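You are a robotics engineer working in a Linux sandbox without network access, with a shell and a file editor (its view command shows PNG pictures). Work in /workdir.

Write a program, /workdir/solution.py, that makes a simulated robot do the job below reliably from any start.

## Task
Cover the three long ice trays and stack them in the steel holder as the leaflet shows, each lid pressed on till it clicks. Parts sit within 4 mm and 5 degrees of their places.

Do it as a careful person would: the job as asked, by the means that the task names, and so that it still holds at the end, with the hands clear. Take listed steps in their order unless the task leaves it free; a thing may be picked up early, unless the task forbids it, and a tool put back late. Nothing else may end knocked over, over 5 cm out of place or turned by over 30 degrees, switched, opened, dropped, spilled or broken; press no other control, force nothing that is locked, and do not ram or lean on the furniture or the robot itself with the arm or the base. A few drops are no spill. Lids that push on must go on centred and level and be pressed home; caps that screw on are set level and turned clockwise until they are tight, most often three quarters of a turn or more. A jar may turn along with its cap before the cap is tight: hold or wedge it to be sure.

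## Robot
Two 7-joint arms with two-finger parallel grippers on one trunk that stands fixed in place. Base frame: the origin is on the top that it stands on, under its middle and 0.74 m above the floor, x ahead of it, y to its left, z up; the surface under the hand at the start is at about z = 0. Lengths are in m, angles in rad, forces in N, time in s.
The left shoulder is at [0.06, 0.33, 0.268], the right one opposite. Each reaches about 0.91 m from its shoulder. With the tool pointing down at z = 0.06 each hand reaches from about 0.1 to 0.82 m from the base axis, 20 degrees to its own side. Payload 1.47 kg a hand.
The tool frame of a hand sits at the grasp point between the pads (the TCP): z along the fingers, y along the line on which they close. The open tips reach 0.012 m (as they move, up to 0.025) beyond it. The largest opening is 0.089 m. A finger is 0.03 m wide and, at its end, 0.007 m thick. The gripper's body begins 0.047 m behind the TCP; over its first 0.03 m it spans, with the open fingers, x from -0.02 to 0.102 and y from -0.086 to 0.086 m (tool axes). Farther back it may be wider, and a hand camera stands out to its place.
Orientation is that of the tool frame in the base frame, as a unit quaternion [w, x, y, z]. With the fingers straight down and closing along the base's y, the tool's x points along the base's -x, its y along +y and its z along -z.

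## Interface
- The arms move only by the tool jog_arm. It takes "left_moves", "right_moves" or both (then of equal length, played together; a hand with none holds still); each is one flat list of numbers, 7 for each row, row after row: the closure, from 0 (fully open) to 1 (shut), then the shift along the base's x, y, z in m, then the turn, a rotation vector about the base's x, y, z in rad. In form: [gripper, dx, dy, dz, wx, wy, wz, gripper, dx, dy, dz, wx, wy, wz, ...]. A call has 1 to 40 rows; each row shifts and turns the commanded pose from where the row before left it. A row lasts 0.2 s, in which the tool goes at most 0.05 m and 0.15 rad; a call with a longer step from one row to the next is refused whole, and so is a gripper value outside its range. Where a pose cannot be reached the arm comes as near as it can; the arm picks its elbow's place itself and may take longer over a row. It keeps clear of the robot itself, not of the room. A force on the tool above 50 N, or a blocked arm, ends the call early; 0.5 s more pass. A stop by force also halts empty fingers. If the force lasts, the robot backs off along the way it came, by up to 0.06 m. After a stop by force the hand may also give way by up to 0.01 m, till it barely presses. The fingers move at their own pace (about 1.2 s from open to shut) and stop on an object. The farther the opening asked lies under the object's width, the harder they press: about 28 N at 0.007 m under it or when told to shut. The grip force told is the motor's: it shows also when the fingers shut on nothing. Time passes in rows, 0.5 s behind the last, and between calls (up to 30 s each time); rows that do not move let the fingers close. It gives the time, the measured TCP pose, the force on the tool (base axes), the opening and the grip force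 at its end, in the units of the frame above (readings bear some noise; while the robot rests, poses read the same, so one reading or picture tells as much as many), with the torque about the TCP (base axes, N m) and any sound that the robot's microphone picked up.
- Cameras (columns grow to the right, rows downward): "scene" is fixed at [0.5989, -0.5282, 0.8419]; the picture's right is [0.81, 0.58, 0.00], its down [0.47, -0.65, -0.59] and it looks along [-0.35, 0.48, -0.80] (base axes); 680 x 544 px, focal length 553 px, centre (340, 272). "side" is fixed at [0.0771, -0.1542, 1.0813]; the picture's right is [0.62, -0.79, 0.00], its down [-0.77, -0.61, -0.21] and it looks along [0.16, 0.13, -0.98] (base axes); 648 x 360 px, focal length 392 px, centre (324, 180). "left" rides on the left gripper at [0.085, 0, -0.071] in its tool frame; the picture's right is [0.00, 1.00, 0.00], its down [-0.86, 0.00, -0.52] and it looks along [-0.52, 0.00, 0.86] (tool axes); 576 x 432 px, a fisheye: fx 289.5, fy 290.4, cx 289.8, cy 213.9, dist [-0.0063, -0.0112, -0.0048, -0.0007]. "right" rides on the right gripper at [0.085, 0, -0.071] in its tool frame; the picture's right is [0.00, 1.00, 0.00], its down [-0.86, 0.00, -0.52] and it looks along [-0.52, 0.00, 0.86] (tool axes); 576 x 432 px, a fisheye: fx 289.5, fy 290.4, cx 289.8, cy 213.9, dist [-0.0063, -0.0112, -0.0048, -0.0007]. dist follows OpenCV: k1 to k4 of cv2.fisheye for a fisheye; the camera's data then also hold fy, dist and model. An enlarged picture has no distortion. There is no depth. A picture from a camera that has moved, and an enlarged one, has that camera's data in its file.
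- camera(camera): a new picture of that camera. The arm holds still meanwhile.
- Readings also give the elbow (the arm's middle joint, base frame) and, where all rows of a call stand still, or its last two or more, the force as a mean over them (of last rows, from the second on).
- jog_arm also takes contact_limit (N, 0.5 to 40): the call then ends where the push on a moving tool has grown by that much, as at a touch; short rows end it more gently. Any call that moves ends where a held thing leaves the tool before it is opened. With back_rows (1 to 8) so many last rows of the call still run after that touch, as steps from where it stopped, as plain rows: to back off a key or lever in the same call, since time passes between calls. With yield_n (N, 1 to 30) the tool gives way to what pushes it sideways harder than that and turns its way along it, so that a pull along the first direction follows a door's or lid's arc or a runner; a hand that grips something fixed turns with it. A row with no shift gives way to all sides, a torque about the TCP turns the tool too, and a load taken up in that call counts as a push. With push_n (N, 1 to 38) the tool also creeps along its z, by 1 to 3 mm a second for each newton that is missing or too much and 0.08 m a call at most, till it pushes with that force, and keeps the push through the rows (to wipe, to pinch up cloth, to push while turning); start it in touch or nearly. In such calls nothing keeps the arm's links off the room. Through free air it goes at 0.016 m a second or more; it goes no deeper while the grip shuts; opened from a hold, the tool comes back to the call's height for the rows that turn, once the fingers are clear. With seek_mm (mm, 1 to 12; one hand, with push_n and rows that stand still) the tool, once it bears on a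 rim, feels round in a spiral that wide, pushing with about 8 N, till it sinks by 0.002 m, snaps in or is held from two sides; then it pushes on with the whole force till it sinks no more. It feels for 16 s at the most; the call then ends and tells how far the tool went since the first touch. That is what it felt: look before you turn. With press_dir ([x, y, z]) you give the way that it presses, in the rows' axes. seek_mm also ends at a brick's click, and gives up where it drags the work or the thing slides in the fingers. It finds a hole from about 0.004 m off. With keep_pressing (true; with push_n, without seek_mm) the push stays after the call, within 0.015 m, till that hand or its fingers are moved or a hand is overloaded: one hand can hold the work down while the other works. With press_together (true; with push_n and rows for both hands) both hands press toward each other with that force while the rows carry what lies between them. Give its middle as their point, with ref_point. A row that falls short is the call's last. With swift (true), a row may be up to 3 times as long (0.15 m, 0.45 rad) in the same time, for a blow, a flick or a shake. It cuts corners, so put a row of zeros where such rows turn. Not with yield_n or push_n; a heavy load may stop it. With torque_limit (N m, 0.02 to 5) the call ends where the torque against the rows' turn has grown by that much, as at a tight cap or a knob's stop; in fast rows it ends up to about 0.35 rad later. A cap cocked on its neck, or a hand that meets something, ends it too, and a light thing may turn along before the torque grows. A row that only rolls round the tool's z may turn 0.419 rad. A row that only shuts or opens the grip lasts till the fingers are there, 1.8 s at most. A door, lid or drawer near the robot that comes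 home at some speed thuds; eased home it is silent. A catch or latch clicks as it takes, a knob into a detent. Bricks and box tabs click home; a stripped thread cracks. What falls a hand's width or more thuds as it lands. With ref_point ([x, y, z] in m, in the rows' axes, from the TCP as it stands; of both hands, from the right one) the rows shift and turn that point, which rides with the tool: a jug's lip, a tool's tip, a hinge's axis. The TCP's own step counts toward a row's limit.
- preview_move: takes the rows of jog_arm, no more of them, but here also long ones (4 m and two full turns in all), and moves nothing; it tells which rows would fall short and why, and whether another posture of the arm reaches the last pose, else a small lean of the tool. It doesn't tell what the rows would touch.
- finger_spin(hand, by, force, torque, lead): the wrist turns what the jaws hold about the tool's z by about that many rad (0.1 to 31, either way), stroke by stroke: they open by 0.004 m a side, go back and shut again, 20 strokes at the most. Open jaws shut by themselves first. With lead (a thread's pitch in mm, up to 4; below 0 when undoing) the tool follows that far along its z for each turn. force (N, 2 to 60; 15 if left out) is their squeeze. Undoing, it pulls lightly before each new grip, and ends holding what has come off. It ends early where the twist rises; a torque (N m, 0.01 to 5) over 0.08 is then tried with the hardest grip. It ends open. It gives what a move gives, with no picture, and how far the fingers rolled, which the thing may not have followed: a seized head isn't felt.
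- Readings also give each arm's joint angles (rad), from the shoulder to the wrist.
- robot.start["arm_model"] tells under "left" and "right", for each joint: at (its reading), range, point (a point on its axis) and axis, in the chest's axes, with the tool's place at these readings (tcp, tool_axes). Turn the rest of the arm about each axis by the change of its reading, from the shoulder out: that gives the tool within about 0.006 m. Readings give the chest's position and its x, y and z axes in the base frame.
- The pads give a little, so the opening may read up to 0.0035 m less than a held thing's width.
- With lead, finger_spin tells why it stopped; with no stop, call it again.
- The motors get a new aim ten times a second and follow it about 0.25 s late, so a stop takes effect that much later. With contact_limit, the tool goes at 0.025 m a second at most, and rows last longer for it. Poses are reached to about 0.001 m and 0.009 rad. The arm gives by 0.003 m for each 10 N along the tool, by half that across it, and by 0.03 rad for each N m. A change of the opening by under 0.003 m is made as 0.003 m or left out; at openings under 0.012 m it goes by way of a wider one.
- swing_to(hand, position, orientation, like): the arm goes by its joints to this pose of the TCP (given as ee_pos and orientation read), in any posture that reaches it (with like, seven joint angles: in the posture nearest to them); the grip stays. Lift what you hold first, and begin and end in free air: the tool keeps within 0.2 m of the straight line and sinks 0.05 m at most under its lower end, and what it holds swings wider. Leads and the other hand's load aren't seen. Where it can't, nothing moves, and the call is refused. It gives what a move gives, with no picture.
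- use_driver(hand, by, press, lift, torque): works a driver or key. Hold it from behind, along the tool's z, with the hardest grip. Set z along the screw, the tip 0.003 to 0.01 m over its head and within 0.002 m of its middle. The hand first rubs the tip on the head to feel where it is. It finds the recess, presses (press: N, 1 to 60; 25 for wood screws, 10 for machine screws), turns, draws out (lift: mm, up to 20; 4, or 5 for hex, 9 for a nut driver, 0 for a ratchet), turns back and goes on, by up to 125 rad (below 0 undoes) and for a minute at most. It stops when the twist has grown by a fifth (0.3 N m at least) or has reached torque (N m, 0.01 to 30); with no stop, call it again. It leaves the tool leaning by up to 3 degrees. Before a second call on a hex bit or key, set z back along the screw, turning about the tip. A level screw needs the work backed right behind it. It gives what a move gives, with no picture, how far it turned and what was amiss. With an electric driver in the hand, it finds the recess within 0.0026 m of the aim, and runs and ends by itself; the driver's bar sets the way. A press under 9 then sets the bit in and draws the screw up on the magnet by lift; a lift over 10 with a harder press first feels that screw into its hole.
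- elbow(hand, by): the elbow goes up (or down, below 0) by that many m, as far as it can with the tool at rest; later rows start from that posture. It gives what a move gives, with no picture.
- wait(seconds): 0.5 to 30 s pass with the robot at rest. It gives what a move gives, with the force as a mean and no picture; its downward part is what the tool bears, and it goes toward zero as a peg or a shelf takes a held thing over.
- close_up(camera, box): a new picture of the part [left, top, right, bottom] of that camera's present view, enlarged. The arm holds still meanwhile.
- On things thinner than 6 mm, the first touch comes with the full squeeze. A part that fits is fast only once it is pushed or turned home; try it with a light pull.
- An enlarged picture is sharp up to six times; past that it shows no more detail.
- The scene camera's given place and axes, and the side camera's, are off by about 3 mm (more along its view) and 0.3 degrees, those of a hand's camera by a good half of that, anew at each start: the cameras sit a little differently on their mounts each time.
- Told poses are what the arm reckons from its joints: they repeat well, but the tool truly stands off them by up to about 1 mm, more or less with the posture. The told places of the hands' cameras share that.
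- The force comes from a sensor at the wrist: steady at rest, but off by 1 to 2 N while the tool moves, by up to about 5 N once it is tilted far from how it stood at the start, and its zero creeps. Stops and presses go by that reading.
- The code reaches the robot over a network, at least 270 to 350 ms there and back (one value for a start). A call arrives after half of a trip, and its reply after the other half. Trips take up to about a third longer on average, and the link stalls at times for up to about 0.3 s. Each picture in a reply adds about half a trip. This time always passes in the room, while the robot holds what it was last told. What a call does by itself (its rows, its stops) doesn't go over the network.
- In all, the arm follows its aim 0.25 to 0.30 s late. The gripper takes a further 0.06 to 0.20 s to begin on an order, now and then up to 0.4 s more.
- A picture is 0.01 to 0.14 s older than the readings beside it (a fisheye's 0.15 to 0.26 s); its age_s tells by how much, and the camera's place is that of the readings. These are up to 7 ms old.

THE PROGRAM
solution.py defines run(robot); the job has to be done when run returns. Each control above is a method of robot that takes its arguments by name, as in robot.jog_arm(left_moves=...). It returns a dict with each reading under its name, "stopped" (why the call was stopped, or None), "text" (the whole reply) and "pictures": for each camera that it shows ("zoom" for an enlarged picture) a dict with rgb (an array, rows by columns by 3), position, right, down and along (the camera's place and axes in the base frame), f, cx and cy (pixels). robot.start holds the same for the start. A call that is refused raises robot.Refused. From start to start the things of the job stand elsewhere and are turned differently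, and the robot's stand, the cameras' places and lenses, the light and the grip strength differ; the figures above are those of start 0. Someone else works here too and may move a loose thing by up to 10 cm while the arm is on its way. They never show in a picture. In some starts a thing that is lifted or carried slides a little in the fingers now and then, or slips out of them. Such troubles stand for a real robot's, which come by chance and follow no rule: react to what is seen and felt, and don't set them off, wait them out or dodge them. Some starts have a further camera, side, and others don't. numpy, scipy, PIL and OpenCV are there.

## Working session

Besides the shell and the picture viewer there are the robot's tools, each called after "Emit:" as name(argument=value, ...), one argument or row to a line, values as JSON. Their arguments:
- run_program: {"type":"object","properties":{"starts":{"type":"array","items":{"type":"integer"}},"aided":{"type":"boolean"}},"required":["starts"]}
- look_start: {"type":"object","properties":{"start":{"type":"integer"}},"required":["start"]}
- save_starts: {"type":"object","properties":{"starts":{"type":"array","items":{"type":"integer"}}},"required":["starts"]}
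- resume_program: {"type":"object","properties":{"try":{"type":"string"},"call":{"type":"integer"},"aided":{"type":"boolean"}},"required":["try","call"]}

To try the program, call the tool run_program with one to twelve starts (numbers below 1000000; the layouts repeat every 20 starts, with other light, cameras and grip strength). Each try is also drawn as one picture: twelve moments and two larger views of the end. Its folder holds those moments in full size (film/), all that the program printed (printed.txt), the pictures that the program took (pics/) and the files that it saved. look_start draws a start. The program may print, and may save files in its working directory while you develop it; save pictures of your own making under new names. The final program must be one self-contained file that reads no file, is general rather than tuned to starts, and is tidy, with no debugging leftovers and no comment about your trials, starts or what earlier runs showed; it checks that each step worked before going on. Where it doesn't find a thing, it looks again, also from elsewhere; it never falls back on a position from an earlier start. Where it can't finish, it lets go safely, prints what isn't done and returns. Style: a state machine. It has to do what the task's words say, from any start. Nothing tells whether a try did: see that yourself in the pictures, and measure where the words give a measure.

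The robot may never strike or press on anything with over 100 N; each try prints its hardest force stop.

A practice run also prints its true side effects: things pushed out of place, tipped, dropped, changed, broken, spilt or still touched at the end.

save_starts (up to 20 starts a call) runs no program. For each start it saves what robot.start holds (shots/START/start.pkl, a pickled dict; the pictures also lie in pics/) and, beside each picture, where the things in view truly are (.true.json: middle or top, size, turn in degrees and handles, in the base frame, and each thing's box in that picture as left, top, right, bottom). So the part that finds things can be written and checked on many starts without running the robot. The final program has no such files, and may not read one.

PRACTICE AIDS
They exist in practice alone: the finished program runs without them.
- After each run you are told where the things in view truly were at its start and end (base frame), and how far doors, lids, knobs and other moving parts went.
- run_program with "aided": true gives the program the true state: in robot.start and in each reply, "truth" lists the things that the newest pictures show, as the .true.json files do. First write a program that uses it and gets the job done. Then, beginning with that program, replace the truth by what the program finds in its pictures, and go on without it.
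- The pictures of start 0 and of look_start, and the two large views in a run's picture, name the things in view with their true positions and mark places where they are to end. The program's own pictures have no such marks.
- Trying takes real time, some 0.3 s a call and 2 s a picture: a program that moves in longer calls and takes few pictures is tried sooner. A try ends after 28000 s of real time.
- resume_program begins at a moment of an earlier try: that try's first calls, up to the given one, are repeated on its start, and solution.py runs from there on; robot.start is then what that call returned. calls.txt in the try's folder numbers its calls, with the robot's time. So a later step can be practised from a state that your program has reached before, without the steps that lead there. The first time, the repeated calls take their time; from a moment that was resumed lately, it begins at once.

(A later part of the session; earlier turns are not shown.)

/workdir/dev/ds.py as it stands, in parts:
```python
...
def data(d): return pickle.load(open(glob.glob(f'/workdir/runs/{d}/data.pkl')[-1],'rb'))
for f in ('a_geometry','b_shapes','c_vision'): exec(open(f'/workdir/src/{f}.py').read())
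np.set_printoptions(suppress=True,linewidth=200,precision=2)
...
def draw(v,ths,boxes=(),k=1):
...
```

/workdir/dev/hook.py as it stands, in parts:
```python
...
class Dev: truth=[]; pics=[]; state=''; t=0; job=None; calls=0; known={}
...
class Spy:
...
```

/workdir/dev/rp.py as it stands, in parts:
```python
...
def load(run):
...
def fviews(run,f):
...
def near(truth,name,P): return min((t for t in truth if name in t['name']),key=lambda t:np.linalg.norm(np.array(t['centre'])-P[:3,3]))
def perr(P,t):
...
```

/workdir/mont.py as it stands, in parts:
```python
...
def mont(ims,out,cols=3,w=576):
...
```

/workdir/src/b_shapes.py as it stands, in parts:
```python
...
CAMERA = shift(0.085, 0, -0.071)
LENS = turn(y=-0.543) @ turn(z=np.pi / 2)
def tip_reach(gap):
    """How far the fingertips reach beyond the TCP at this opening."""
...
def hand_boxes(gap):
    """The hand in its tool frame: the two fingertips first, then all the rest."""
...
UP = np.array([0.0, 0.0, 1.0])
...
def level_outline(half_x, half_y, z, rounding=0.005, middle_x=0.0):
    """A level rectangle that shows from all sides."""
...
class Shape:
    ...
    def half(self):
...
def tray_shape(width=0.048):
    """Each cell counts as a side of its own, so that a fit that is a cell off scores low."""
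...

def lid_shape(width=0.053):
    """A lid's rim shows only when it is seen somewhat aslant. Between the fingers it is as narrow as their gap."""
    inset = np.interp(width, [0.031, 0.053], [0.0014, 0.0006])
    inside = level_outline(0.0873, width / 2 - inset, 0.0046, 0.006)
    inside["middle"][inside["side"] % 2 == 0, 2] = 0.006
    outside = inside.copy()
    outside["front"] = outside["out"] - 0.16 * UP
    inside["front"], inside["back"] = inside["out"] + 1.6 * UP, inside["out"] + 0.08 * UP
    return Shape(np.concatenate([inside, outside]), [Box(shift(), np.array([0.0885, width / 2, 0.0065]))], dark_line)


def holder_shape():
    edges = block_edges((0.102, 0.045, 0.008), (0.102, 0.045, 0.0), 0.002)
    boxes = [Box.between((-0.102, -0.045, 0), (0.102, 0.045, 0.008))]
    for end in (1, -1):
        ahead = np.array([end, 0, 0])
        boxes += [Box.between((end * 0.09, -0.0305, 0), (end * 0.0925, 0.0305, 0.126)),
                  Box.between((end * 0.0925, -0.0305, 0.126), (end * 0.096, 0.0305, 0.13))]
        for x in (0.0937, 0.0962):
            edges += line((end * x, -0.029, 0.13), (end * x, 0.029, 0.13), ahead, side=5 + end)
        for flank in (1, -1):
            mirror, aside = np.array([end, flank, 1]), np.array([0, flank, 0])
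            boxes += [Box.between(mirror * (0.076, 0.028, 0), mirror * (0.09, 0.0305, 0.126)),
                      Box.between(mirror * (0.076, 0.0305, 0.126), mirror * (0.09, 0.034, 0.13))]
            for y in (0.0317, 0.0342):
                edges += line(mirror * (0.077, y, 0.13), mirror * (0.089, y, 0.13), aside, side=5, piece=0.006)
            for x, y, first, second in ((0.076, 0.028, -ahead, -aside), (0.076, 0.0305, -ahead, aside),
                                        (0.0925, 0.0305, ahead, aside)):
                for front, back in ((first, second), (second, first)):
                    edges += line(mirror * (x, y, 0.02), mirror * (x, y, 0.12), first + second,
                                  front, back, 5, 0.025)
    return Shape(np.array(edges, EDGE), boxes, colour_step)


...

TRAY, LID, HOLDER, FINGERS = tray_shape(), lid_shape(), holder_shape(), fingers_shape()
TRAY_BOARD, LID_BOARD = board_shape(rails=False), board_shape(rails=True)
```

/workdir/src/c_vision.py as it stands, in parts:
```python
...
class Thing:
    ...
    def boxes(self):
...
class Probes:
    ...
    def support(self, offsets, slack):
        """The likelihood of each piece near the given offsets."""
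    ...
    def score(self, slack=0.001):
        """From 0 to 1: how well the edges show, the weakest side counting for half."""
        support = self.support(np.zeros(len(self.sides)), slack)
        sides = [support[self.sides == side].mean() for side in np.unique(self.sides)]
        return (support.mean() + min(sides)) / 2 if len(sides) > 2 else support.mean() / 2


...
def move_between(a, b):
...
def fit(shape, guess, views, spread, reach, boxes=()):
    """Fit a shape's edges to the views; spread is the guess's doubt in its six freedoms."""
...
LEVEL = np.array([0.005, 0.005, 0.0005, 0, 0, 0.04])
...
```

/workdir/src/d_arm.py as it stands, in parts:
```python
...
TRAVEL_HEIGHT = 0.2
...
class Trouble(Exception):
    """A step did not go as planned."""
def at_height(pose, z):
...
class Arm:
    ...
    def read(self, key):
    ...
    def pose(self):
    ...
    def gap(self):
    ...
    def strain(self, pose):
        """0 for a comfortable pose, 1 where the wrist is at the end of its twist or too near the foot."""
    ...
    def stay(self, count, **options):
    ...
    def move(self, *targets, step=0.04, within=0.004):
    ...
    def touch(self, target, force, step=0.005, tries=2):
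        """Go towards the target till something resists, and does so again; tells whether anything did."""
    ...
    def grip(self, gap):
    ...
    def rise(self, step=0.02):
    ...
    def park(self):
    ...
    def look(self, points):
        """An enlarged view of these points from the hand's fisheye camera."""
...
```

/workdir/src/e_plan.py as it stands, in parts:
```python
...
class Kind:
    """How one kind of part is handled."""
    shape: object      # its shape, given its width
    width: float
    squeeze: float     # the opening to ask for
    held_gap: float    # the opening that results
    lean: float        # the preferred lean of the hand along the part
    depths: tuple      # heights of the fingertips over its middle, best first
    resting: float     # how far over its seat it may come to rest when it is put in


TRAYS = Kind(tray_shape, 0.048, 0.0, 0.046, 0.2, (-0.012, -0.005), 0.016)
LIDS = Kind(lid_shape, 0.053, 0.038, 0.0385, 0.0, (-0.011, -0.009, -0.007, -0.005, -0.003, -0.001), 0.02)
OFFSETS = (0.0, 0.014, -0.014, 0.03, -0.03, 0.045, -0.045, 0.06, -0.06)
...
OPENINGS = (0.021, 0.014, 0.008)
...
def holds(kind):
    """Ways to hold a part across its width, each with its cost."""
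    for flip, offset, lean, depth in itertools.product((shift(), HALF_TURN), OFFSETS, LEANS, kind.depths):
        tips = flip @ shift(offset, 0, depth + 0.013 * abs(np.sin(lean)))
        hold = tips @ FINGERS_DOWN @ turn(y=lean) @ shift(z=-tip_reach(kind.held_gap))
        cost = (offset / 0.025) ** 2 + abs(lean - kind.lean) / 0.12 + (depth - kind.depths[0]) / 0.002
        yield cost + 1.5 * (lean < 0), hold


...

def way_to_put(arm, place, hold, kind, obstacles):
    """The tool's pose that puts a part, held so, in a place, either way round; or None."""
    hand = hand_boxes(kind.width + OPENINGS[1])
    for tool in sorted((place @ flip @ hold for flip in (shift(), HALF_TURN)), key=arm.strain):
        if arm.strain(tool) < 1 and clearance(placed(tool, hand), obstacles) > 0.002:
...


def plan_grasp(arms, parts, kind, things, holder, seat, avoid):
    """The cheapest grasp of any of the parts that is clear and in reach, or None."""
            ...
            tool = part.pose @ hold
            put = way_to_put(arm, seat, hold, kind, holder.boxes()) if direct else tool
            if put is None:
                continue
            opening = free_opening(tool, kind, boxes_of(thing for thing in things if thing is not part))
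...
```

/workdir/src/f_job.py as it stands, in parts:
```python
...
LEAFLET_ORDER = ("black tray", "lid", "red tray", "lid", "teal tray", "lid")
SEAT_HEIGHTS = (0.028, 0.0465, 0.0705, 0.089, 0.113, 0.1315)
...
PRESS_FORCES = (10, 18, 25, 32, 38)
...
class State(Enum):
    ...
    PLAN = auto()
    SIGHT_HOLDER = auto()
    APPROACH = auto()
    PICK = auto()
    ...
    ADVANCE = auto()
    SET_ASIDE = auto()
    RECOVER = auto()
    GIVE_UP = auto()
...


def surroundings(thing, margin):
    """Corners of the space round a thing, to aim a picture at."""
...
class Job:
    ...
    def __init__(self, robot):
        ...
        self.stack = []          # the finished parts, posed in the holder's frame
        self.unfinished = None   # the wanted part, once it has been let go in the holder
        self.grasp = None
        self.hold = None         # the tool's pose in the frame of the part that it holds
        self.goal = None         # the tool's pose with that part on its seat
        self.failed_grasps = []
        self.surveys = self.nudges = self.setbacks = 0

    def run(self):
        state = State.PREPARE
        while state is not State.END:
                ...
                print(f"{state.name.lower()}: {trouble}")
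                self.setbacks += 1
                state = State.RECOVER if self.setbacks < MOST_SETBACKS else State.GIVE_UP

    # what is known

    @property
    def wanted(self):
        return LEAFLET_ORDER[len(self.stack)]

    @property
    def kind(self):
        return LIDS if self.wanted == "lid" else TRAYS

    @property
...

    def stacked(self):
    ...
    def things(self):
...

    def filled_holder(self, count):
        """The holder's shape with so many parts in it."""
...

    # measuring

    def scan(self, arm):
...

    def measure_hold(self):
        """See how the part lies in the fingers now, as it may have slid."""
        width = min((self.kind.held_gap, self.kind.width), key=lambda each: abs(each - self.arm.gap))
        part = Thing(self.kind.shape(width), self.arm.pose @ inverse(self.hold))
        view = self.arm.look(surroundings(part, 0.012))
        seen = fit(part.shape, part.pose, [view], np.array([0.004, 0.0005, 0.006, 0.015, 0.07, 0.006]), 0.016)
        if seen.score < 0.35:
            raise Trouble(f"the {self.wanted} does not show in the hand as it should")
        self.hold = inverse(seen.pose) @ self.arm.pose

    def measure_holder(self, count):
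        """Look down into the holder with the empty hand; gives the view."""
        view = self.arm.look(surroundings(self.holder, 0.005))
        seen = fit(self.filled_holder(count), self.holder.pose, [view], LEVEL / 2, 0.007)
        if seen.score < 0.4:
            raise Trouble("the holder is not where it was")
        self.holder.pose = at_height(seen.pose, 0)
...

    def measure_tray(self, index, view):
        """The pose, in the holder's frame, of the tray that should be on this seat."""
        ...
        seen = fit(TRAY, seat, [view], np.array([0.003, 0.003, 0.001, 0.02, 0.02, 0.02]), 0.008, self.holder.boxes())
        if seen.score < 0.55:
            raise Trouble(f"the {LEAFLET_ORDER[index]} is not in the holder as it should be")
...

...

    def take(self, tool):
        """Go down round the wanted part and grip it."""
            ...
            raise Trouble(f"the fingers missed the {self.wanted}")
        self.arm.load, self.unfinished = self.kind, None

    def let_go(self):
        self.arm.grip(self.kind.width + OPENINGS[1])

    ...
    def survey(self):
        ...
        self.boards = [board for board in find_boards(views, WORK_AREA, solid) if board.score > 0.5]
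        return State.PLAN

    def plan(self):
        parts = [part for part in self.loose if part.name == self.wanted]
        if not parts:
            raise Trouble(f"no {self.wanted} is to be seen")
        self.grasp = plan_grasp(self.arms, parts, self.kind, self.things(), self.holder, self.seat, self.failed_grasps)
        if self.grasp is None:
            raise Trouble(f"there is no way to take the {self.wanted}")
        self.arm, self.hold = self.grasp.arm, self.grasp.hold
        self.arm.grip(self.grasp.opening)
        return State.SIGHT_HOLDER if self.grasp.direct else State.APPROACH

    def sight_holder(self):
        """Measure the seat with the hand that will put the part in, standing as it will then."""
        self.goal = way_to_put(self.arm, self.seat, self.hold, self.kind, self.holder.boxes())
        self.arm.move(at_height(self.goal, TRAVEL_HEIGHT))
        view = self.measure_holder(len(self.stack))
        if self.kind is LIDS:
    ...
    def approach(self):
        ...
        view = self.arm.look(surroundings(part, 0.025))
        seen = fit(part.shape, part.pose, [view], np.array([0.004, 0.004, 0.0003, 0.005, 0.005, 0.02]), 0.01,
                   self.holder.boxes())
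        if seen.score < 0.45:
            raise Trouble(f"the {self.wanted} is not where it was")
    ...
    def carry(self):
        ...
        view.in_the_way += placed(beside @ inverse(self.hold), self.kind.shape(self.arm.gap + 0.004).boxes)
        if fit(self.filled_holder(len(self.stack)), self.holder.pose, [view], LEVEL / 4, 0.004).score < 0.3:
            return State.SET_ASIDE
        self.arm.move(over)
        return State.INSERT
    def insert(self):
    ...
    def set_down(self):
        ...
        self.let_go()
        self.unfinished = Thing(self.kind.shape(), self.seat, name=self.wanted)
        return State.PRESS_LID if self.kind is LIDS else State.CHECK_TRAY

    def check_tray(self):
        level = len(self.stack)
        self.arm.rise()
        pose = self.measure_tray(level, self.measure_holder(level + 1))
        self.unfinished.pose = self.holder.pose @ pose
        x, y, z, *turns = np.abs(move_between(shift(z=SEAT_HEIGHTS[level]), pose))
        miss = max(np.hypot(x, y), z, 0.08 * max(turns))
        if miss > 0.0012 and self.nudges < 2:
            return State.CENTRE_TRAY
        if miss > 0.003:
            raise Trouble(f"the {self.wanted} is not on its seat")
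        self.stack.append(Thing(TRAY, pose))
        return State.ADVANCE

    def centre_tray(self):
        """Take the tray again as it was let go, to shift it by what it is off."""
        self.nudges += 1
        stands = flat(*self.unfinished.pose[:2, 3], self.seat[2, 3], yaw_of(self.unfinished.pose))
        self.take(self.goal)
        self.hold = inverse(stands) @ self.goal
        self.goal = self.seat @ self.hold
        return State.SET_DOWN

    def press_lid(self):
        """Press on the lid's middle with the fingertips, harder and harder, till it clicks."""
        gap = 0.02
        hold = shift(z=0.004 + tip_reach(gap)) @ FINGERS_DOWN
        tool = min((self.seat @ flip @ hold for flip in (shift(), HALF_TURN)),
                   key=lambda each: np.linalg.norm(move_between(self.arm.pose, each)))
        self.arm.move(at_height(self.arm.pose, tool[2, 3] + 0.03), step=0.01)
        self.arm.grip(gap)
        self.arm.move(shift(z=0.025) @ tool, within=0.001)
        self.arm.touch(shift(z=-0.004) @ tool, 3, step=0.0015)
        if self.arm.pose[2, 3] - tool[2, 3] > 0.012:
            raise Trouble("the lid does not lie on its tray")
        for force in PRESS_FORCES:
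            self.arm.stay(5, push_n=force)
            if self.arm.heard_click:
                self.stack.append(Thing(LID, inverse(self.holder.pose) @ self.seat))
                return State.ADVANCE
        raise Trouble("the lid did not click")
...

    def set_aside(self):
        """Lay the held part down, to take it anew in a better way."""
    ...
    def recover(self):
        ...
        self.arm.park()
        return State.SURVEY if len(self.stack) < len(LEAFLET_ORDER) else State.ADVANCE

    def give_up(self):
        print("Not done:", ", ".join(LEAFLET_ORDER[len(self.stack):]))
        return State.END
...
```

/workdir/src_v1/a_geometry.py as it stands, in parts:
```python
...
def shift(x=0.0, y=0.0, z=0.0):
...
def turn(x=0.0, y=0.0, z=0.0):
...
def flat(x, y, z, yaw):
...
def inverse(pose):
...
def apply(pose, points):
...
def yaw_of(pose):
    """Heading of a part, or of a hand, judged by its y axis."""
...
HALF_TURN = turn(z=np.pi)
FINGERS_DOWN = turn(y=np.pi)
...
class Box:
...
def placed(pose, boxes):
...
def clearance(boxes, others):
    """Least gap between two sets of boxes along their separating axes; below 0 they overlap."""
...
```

```bash
cd /workdir && cat > /tmp/a.py <<'E'
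import sys; sys.path.insert(0,'/workdir/dev')
from rp import *
ims=[]
for s in range(20,26):
    run=f'017_start{s}'
    for f in load(run)[1]:
        if f['who']=='measure_hold' and f['name']=='milky':
            V=fviews(run,f); r=fit(lid_shape(f['width']),f['guess'],V,f['spread'],f['reach']); p=V[0].p
            cam=apply(inverse(r.pose),V[0].pose[:3,3]); t=near(f['truth'],'milky',r.pose); e=perr(r.pose,t); e[0]*=np.sign(cam[0])
            print(s,f['level'],'%.2f'%r.score,p['gap'],'cam',cam*1000,'err',e,t['size'],np.diff(t['foot_top_z']))
            ims.append(draw(V[0],[r]))
mont([ims[i] for i in (2,3,6,8,12,18)],'/tmp/m.png',3,576)
E
python3 /tmp/a.py
```

```text
20 1 0.87 0.0387 cam [73.75  0.25 83.37] err [-0.18  0.03 -1.28 -0.59 -0.11 -1.03  1.  ] [0.177, 0.053, 0.013] [0.02]
20 1 0.83 0.0387 cam [70.38  0.33 85.6 ] err [-0.86  0.23 -1.17 -0.37 -0.22 -0.07  1.  ] [0.177, 0.053, 0.013] [0.02]
20 3 0.44 0.0385 cam [85.46  0.16 85.83] err [-1.54  0.16 -2.09 -0.26 -0.16  0.22  1.  ] [0.177, 0.053, 0.013] [0.02]
20 5 0.93 0.0385 cam [112.53  -0.84  64.95] err [ 0.2  -1.2  -2.9  -0.62  0.03  0.4   5.  ] [0.177, 0.053, 0.013] [0.02]
21 1 0.84 0.0389 cam [71.16 -0.45 85.25] err [-0.67  0.68 -0.64  0.24 -0.07 -0.41  0.  ] [0.177, 0.053, 0.013] [0.02]
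21 3 0.44 0.0384 cam [85.38 -0.63 87.03] err [-2.5   0.94 -2.47  0.31  0.07  0.29  1.  ] [0.177, 0.053, 0.013] [0.02]
21 5 0.88 0.0389 cam [-70.29   0.39  88.56] err [-0.47 -0.69 -1.51 -0.01 -0.23 -0.61  2.  ] [0.177, 0.053, 0.013] [0.02]
22 1 0.83 0.0389 cam [ 64.79   0.55 105.07] err [-2.01  0.5  -1.04  0.46 -0.25  0.12  1.  ] [0.177, 0.053, 0.013] [0.02]
22 1 0.48 0.0389 cam [61.45  0.98 86.94] err [ 1.03  0.66 -1.86 -0.13 -0.11 -2.29  3.  ] [0.177, 0.053, 0.013] [0.02]
22 1 0.95 0.0385 cam [ 72.84   0.62 124.29] err [ 0.12  0.45 -5.39  0.6  -0.13  2.47  4.  ] [0.177, 0.053, 0.013] [0.03]
23 1 0.86 0.0388 cam [70.85 -0.97 89.15] err [-0.65 -0.09 -0.9  -0.    0.15 -0.83  1.  ] [0.177, 0.053, 0.013] [0.02]
23 3 0.44 0.0372 cam [ 73.53  -0.72 111.97] err [-0.92 -0.24 -5.69  0.28  0.09 -0.24  2.  ] [0.177, 0.053, 0.013] [0.02]
23 5 0.61 0.0388 cam [-56.53   1.   119.26] err [-6.68 -0.93 -1.78  2.01  0.18  4.21  9.  ] [0.177, 0.053, 0.013] [0.04]
24 1 0.85 0.0387 cam [74.36 -0.42 83.34] err [-0.34 -0.04 -0.9  -0.48 -0.21 -1.08  1.  ] [0.177, 0.053, 0.013] [0.02]
24 3 0.98 0.0372 cam [72.2  -0.15 87.53] err [ 1.06  0.34 -4.97 -0.16  0.33 -0.37  2.  ] [0.177, 0.053, 0.013] [0.02]
24 5 0.97 0.0385 cam [114.31  -0.61  96.86] err [ 0.74  1.07 -4.07 -0.24 -0.28  2.02  3.  ] [0.177, 0.053, 0.013] [0.02]
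25 1 0.87 0.0387 cam [71.24 -0.27 86.24] err [ 0.02 -0.04 -0.72  0.29 -0.26 -0.93  1.  ] [0.177, 0.053, 0.013] [0.02]
25 3 0.50 0.0375 cam [85.19 -0.53 88.48] err [ 1.03  0.74 -3.47  0.48 -0.14 -0.3   1.  ] [0.177, 0.053, 0.013] [0.01]
25 5 0.97 0.0384 cam [112.08  -0.2   70.26] err [ 1.01  1.1  -0.48 -0.28  0.11 -1.2   2.  ] [0.177, 0.053, 0.013] [0.02]
```

View /tmp/m.png

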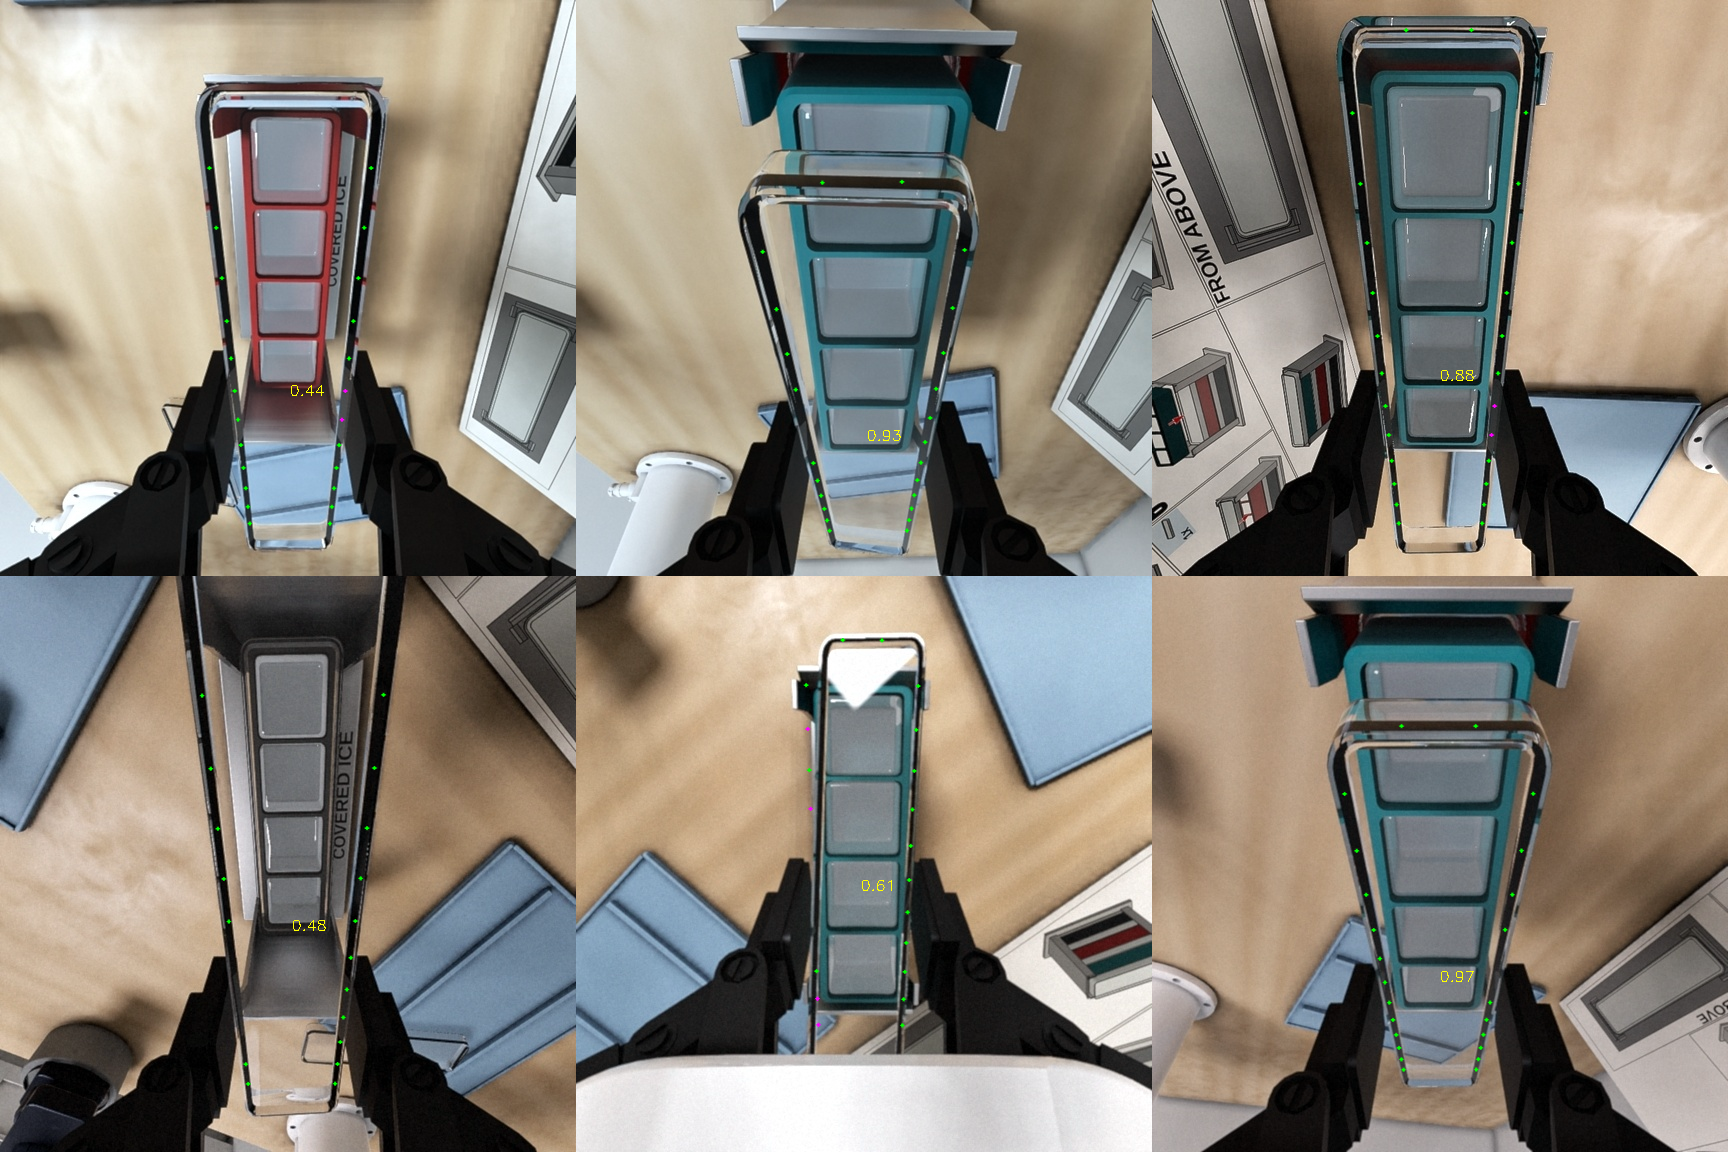

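```bash
cd /workdir && grep -h -A2 "press_lid [135]" runs/017*/printed.txt | grep "'contact_limit': 3" | grep -o "z 0\.[0-9]*" | sort | tr '\n' ' '; echo; grep -h "heard snap" runs/017*/printed.txt | sed -E "s/.*(\{.*\}).* z (0\.[0-9]*).*/\2 \1/" | sort | tr '\n' ' '; python3 - <<'E'
def sub(f,a,b):
    f='/workdir/src/'+f; s=open(f).read(); assert s.count(a)==1,(f,a,s.count(a)); open(f,'w').write(s.replace(a,b))
def between(f,a,b,new):
    f='/workdir/src/'+f; s=open(f).read(); i=s.index(a); j=s.index(b,i); open(f,'w').write(s[:i]+new+s[j:])
between('b_shapes.py','def lid_shape','def holder_shape','''def lid_shape(width=0.053, from_afar=False):
    """A lid is soft: between the fingers it is as narrow as their gap.

    Its rim does not show at a glancing view, nor, from afar, straight from above.
    """
    inset = np.interp(width, [0.031, 0.053], [0.0017, 0.0006])
    rim = level_outline(0.0873, width / 2 - inset, 0.0046, 0.006)
    rim["middle"][rim["side"] % 2 == 0, 2] = 0.006
    rim["front"] = rim["out"] + 1.6 * UP
    if from_afar:
        outside = rim.copy()
        outside["front"], rim["back"] = rim["out"] - 0.16 * UP, rim["out"] + 0.08 * UP
        rim = np.concatenate([rim, outside])
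    return Shape(rim, [Box(shift(), np.array([0.0885, width / 2, 0.0065]))], dark_line)


''')
sub('b_shapes.py','tray_shape(), lid_shape(), holder_shape()','tray_shape(), lid_shape(from_afar=True), holder_shape()')
between('e_plan.py','def way_to_put','def plan_grasp','''def way_to_put(arm, place, hold, kind, obstacles, margin=0.0):
    """The tool's pose that puts a part, held so, in a place, either way round; or None."""
    hand = hand_boxes(kind.width + OPENINGS[1])
    for tool in sorted((place @ flip @ hold for flip in (shift(), HALF_TURN)), key=arm.strain):
        if arm.strain(tool) < 1.2 - 40 * margin and clearance(placed(tool, hand), obstacles) > margin:
            return tool
    return None


''')
sub('e_plan.py','kind, holder.boxes()) if direct','kind, holder.boxes(), 0.005) if direct')
sub('e_plan.py','way_to_put(arm, place, hold, kind, obstacles)\n            if','way_to_put(arm, place, hold, kind, obstacles, 0.002)\n            if')
E
cat > /tmp/a.py <<'E'
import sys; sys.path.insert(0,'/workdir/dev')
from rp import *
for f in ('d_arm','e_plan'): exec(open(f'/workdir/src/{f}.py').read())
H=HOLDER.boxes
for kind,z in ((TRAYS,.028),(LIDS,.0465),(TRAYS,.0705),(LIDS,.089)):
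    print(kind.width,z)
    for off in (-.03,-.014,0,.007,.014,.03):
        row=[]
        for lean in (-.3,-.15,0,.1,.2,.35):
            hold=shift(off,0,kind.depths[0]+0.013*abs(np.sin(lean)))@FINGERS_DOWN@turn(y=lean)@shift(z=-tip_reach(kind.held_gap))
            cam=hold@CAMERA@LENS; e=apply(inverse(cam),[-.0885,0,kind.shape().half[2]])
            row.append('%5.1f/%3d'%(clearance(placed(shift(z=z)@hold,hand_boxes(kind.width+.014)),H)*1000,np.degrees(np.arctan2(e[1],e[2]))))
        print(off,*row)
E
python3 /tmp/a.py
```

```text
z 0.0766 z 0.0768 z 0.0770 z 0.0770 z 0.0771 z 0.0771 z 0.0773 z 0.0773 z 0.0773 z 0.0773 z 0.0895 z 0.0895 z 0.1194 z 0.1195 z 0.1195 z 0.1195 z 0.1196 z 0.1196 z 0.1198 z 0.1198 z 0.1198 z 0.1198 z 0.1622 z 0.1622 z 0.1623 z 0.1623 z 0.1624 z 0.1624 z 0.1627 z 0.1627 z 0.1651 z 0.1651 
0.0747 {'push_n': 18} 0.0751 {'push_n': 18} 0.0752 {'push_n': 32} 0.0753 {'push_n': 18} 0.0754 {'push_n': 18} 0.1175 {'push_n': 25} 0.1176 {'push_n': 25} 0.1177 {'push_n': 18} 0.1179 {'push_n': 18} 0.1180 {'push_n': 18} 0.1600 {'push_n': 18} 0.1602 {'push_n': 25} 0.1605 {'push_n': 18} 0.1605 {'push_n': 18} 0.1608 {'push_n': 10} 0.048 0.028
-0.03 -23.4/  5  -7.3/ -1  10.0/ -8  -0.1/-12  -1.8/-15   6.2/-18
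-0.014  -9.3/ -5   8.6/-14  -2.7/-21 -11.6/-24  -2.1/-26   0.5/-27
0   4.1/-19  -2.5/-28 -16.6/-34  -3.2/-35   5.9/-36 -12.6/-35
0.007   2.7/-28  -9.5/-36 -11.7/-40   3.1/-41  -1.0/-40 -15.6/-39
0.014  -4.3/-38 -16.5/-44  -5.7/-46   3.8/-46  -7.9/-45 -17.3/-42
0.03 -17.5/-62  -5.2/-61  -1.0/-59 -12.0/-56 -15.1/-53 -25.0/-49
0.053 0.0465
-0.03 -14.3/ -3  -4.3/ -8  10.0/-12  13.4/-14  17.1/-16   9.1/-17
-0.014  -3.6/-14   8.1/-19   2.6/-23   6.5/-24   9.7/-25   7.2/-25
0   9.8/-26  -4.7/-31  -4.6/-33   6.0/-34   8.0/-33  -6.0/-32
0.007   2.9/-33 -10.1/-37  -1.3/-38   8.0/-38   2.9/-37 -11.6/-35
0.014  -4.1/-40 -14.7/-43   4.7/-43   7.2/-42  -2.3/-41 -10.6/-38
0.03 -17.7/-58  -2.5/-56   8.0/-54  -1.5/-51 -11.2/-49 -15.2/-45
0.048 0.0705
-0.03  -0.0/  5  11.1/ -1  17.9/ -8  24.1/-12  29.2/-15  15.6/-18
-0.014   7.1/ -5  14.9/-14  21.8/-21  25.6/-24  19.3/-26  10.5/-27
0   8.7/-19  10.5/-28  16.2/-34  25.6/-35  19.3/-36   8.2/-35
0.007   3.4/-28   6.0/-36  16.2/-40  23.6/-41  15.9/-40   3.9/-39
0.014  -1.8/-38   2.6/-44  16.3/-46  16.7/-46  11.1/-45   3.9/-42
0.03  -7.0/-62  11.9/-61  16.0/-59   8.8/-56   1.4/-53  -9.8/-49
0.053 0.089
-0.03  12.6/ -3  16.6/ -8  22.0/-12  29.2/-14  31.7/-16  28.3/-17
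-0.014  21.0/-14  29.8/-19  38.0/-23  45.2/-24  39.4/-25  28.3/-25
0  22.2/-26  26.0/-31  36.3/-33  35.1/-34  31.2/-33  24.0/-32
0.007  16.9/-33  22.8/-37  36.3/-38  33.6/-38  27.8/-37  18.5/-35
0.014  11.7/-40  22.8/-43  32.0/-43  26.6/-42  20.9/-41  11.9/-38
0.03   7.9/-58  22.8/-56  19.0/-54  17.0/-51  14.2/-49   8.9/-45
```

```bash
cd /workdir && cat > dev/ed.py <<'E'
def sub(f,a,b):
    f='/workdir/src/'+f; s=open(f).read(); assert s.count(a)==1,(f,a,s.count(a)); open(f,'w').write(s.replace(a,b))
def between(f,a,b,new):
    f='/workdir/src/'+f; s=open(f).read(); i=s.index(a); j=s.index(b,i) if b else len(s); open(f,'w').write(s[:i]+new+s[j:])
E
cd dev && python3 - <<'E'
from ed import *
sub('e_plan.py','arm.strain(tool) < 1.2 - 40 * margin and','arm.strain(tool) < 1.2 and')
sub('e_plan.py','            if put is None:\n','            if put is None or arm.strain(put) > 1:\n')
sub('e_plan.py','yield cost + 1.5 * (lean < 0), hold','yield cost + 1.5 * (lean < 0) + 3 * (offset > 0.02), hold')
sub('e_plan.py','    resting: float     # how far over its seat it may come to rest when it is put in\n','')
sub('e_plan.py','(-0.012, -0.005), 0.016)','(-0.012, -0.005))')
sub('e_plan.py','-0.001), 0.02)','-0.001))')
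sub('c_vision.py','''        sides = [support[self.sides == side].mean() for side in np.unique(self.sides)]
''','''        sides = [support[self.sides == side].mean() for side in np.flatnonzero(np.bincount(self.sides) > 1)]
''')
J='f_job.py'
sub(J,'    SIGHT_HOLDER = auto()\n','    SIGHT_HOLDER = auto()\n')
sub(J,'    SET_ASIDE = auto()\n','    RETAKE_LID = auto()\n    SEARCH_HOLDER = auto()\n    SET_ASIDE = auto()\n')
between(J,'        self.unfinished = None   #','    def run(','''        self.grasp = None
        self.hold = None         # the tool's pose in the frame of the part that it holds
        self.goal = None         # the tool's pose with that part on its seat
        self.astray = False      # whether the wanted part may have got into the holder unfinished
        self.failed_grasps = []
        self.surveys = self.setbacks = self.repeats = self.retakes = 0

''')
sub(J,'                self.setbacks += 1\n','                self.setbacks += 1\n                self.repeats += 1\n')
sub(J,'''    # measuring
''','''    def doubted(self, seen, least_score):
        """Whether a fit is too weak to act on; less is asked of one that new surveys keep leading to."""
        return seen.score < least_score - 0.05 * np.clip(self.repeats - 1, 0, 3)

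    # measuring
''')
between(J,'    def measure_hold(','    def measure_holder(','''    def measure_hold(self):
        """See how the part lies in the fingers now, as it may have slid down and tipped."""
        part = Thing(self.kind.shape(self.arm.gap), self.arm.pose @ inverse(self.hold))
        view = self.arm.look(surroundings(part, 0.012))
        for slid, tipped in itertools.product((0, -0.008), (0, 0.09, -0.09)):
            guess = self.arm.pose @ inverse(self.hold) @ shift(z=slid) @ turn(y=tipped)
            seen = fit(part.shape, guess, [view], np.array([0.004, 0.0005, 0.005, 0.015, 0.05, 0.006]), 0.014)
            if seen.score > part.score + 0.04:
                part = seen
            if part.score > 0.8:
                break
        if self.doubted(part, 0.35):
            raise Trouble(f"the {self.wanted} does not show in the hand as it should")
        self.hold = inverse(part.pose) @ self.arm.pose

''')
sub(J,'''        if seen.score < 0.4:
''','''        if self.doubted(seen, 0.45):
''')
sub(J,'if seen.score < 0.55:','if self.doubted(seen, 0.6):')
sub(J,'self.arm.load, self.unfinished = self.kind, None','self.arm.load, self.astray = self.kind, True')
sub(J,'''        return State.PLAN

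    def plan(self):
        parts = [part for part in self.loose if part.name == self.wanted]
        if not parts:
            raise Trouble(f"no {self.wanted} is to be seen")
        self.grasp = plan_grasp(self.arms, parts, self.kind, self.things(), self.holder, self.seat, self.failed_grasps)
        if self.grasp is None:
            raise Trouble(f"there is no way to take the {self.wanted}")
        self.arm, self.hold = self.grasp.arm, self.grasp.hold
        self.arm.grip(self.grasp.opening)
''','''        missing = [part.name for part in self.loose].count(self.wanted) < self.undone.count(self.wanted)
        return State.SEARCH_HOLDER if missing and self.astray else State.PLAN

    def plan(self):
        parts = [part for part in self.loose if part.name == self.wanted]
        if not parts:
            raise Trouble(f"no {self.wanted} is to be seen")
        self.choose_grasp(parts)
''')
sub(J,'''    def take(self, tool):''','''    def choose_grasp(self, parts):
        grasp = plan_grasp(self.arms, parts, self.kind, self.things(), self.holder, self.seat, self.failed_grasps)
        if grasp is None:
            raise Trouble(f"there is no way to take the {self.wanted}")
        self.grasp, self.arm, self.hold = grasp, grasp.arm, grasp.hold
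        self.goal = way_to_put(self.arm, self.seat, self.hold, self.kind, self.holder.boxes())
        self.arm.grip(grasp.opening)

    def take(self, tool):''')
sub(J,'''        self.goal = way_to_put(self.arm, self.seat, self.hold, self.kind, self.holder.boxes())
        self.arm.move(at_height(self.goal, TRAVEL_HEIGHT))
''','''        self.arm.move(at_height(self.goal, TRAVEL_HEIGHT))
''')
sub(J,'''    @property
    def wanted(self):
        return LEAFLET_ORDER[len(self.stack)]
''','''    @property
    def undone(self):
        return LEAFLET_ORDER[len(self.stack):]

    @property
    def wanted(self):
        return self.undone[0]
''')
sub(J,'''        seen = fit(part.shape, part.pose, [view], np.array([0.004, 0.004, 0.0003, 0.005, 0.005, 0.02]), 0.01,
                   self.holder.boxes())
        if seen.score < 0.45:''','''        seen = fit(self.kind.shape(), part.pose, [view], np.array([0.004, 0.004, 0.0003, 0.005, 0.005, 0.02]), 0.01,
                   self.holder.boxes())
        if self.doubted(seen, 0.45 if self.kind is LIDS else 0.7):''')
sub(J,'''        if fit(self.filled_holder(len(self.stack)), self.holder.pose, [view], LEVEL / 4, 0.004).score < 0.3:
            return State.SET_ASIDE
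''','''        if self.doubted(fit(self.filled_holder(len(self.stack)), self.holder.pose, [view], LEVEL / 4, 0.004), 0.34):
            raise Trouble("the holder is not where it was")
        self.measure_hold()
''')
sub(J,'''        self.unfinished = Thing(self.kind.shape(), self.seat, name=self.wanted)
''','')
between(J,'    def check_tray(','    def set_aside(','''    def check_tray(self):
        level = len(self.stack)
        self.arm.rise()
        pose = self.measure_tray(level, self.measure_holder(level + 1))
        x, y, z, *turns = np.abs(move_between(shift(z=SEAT_HEIGHTS[level]), pose))
        miss = max(np.hypot(x, y), z, 0.08 * max(turns))
        if miss < (0.0015 if self.retakes < 2 else 0.003):
            self.stack.append(Thing(TRAY, pose))
            return State.ADVANCE
        stands = self.holder.pose @ flat(*pose[:2, 3], SEAT_HEIGHTS[level], yaw_of(pose))
        self.hold = inverse(stands) @ self.goal
        return State.CENTRE_TRAY

    def centre_tray(self):
        """Take the tray again as it was let go, to shift it by what it is off."""
        self.count_retake()
        self.take(self.goal)
        self.goal = self.seat @ self.hold
        return State.SET_DOWN

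    def press_lid(self):
        """Feel for the lid's middle with the fingertips; press harder and harder till it clicks."""
        gap = 0.02
        hold = shift(z=0.004 + tip_reach(gap)) @ FINGERS_DOWN
        tool = min((self.seat @ flip @ hold for flip in (shift(), HALF_TURN)),
                   key=lambda each: np.linalg.norm(move_between(self.arm.pose, each)))
        self.arm.move(at_height(self.arm.pose, max(self.arm.pose[2, 3], tool[2, 3] + 0.03)), step=0.01)
        self.arm.grip(gap)
        self.arm.move(at_height(tool, self.arm.pose[2, 3]), within=0.001)
        if not self.arm.touch(shift(z=0.014) @ tool, 3):
            self.arm.touch(shift(z=-0.005) @ tool, 3, step=0.0015)
        height = self.arm.pose[2, 3] - tool[2, 3]
        if height < -0.001:
            self.astray = False
            raise Trouble("there is no lid on the tray")
        for force in PRESS_FORCES if height < 0.007 else ():
            self.arm.stay(5, push_n=force)
            if self.arm.heard_click:
                self.stack.append(Thing(LID, inverse(self.holder.pose) @ self.seat))
                return State.ADVANCE
        return State.RETAKE_LID

    def retake_lid(self):
        """Lift a lid that does not go home out of the holder, to put it in anew."""
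        self.count_retake()
        self.arm.rise()
        self.hold = self.grasp.hold
        self.goal = way_to_put(self.arm, self.seat, self.hold, self.kind, [])
        self.arm.grip(self.kind.width + OPENINGS[0])
        self.arm.move(at_height(self.goal, TRAVEL_HEIGHT))
        self.take(self.goal)
        self.arm.rise(step=0.01)
        return State.INSERT

    def advance(self):
        self.astray, self.failed_grasps, self.repeats, self.retakes = False, [], 0, 0
        self.arm.park()
        if self.undone:
            return State.PLAN
        print("All three trays are covered and stacked.")
        return State.END

    def search_holder(self):
        """A part that is nowhere on the table may lie in the holder."""
        self.choose_grasp([Thing(self.kind.shape(), shift(z=0.003) @ self.seat)])
        self.arm.move(at_height(self.goal, TRAVEL_HEIGHT))
        if self.kind is TRAYS:
            return State.CHECK_TRAY
        self.measure_holder(len(self.stack) + 1)
        self.arm.heard_click = False
        return State.PRESS_LID

''')
sub(J,'''    def let_go(self):''','''    def count_retake(self):
        self.retakes += 1
        if self.retakes % 4 == 0:
            raise Trouble(f"the {self.wanted} does not go onto its seat")

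    def let_go(self):''')
sub(J,'State.SURVEY if len(self.stack) < len(LEAFLET_ORDER) else','State.SURVEY if self.undone else')
sub(J,'LEAFLET_ORDER[len(self.stack):]))','self.undone))')
E
cat > /workdir/dev/inject.py <<'E'


# ---- dev: drop parts on the way, to practise the recovery
_spy=Spy.__getattr__
class Inj: rng=None; left=3; rows=None
def _ga(s,n):
    f=_spy(s,n)
    if n!='jog_arm': return f
    def g(**k):
        j=Dev.job; a=j.arm
        if Inj.rng is None: Inj.rng=np.random.default_rng(int(s.start['pictures']['left']['rgb'].sum())+SEED)
        if not a.load or Dev.state not in('pick','carry'): Inj.rows=None; return f(**k)
        if Inj.rows is None: Inj.rows=Inj.rng.integers(*SPAN) if Inj.left and Inj.rng.random()<CHANCE else 999
        key=a.name+'_moves'; R=np.array(k[key]).reshape(-1,7)
        if Inj.rows<len(R):
            R[Inj.rows:,0]=1-0.062/0.089; k[key]=R.ravel().tolist(); Inj.left-=1; Inj.rows=999
            r=f(**k); r2=s.wait(seconds=1.0); T=s.camera(camera='scene').get('truth') or []
            print('inject:',j.wanted,Dev.state,[(t['centre'],t['tilt']) for t in T if 'long' in t['name'] and j.wanted[:3] in t['name']])
            return {**r,**{q:v for q,v in r2.items() if q.startswith(a.name)}}
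        Inj.rows-=len(R); return f(**k)
    return g
Spy.__getattr__=_ga
MOST_SETBACKS=7; SEED=0; CHANCE=0.6; SPAN=(4,24)
E
cd /workdir; ./build.sh dev/hook.py dev/inject.py
```

```text
(no output)
```

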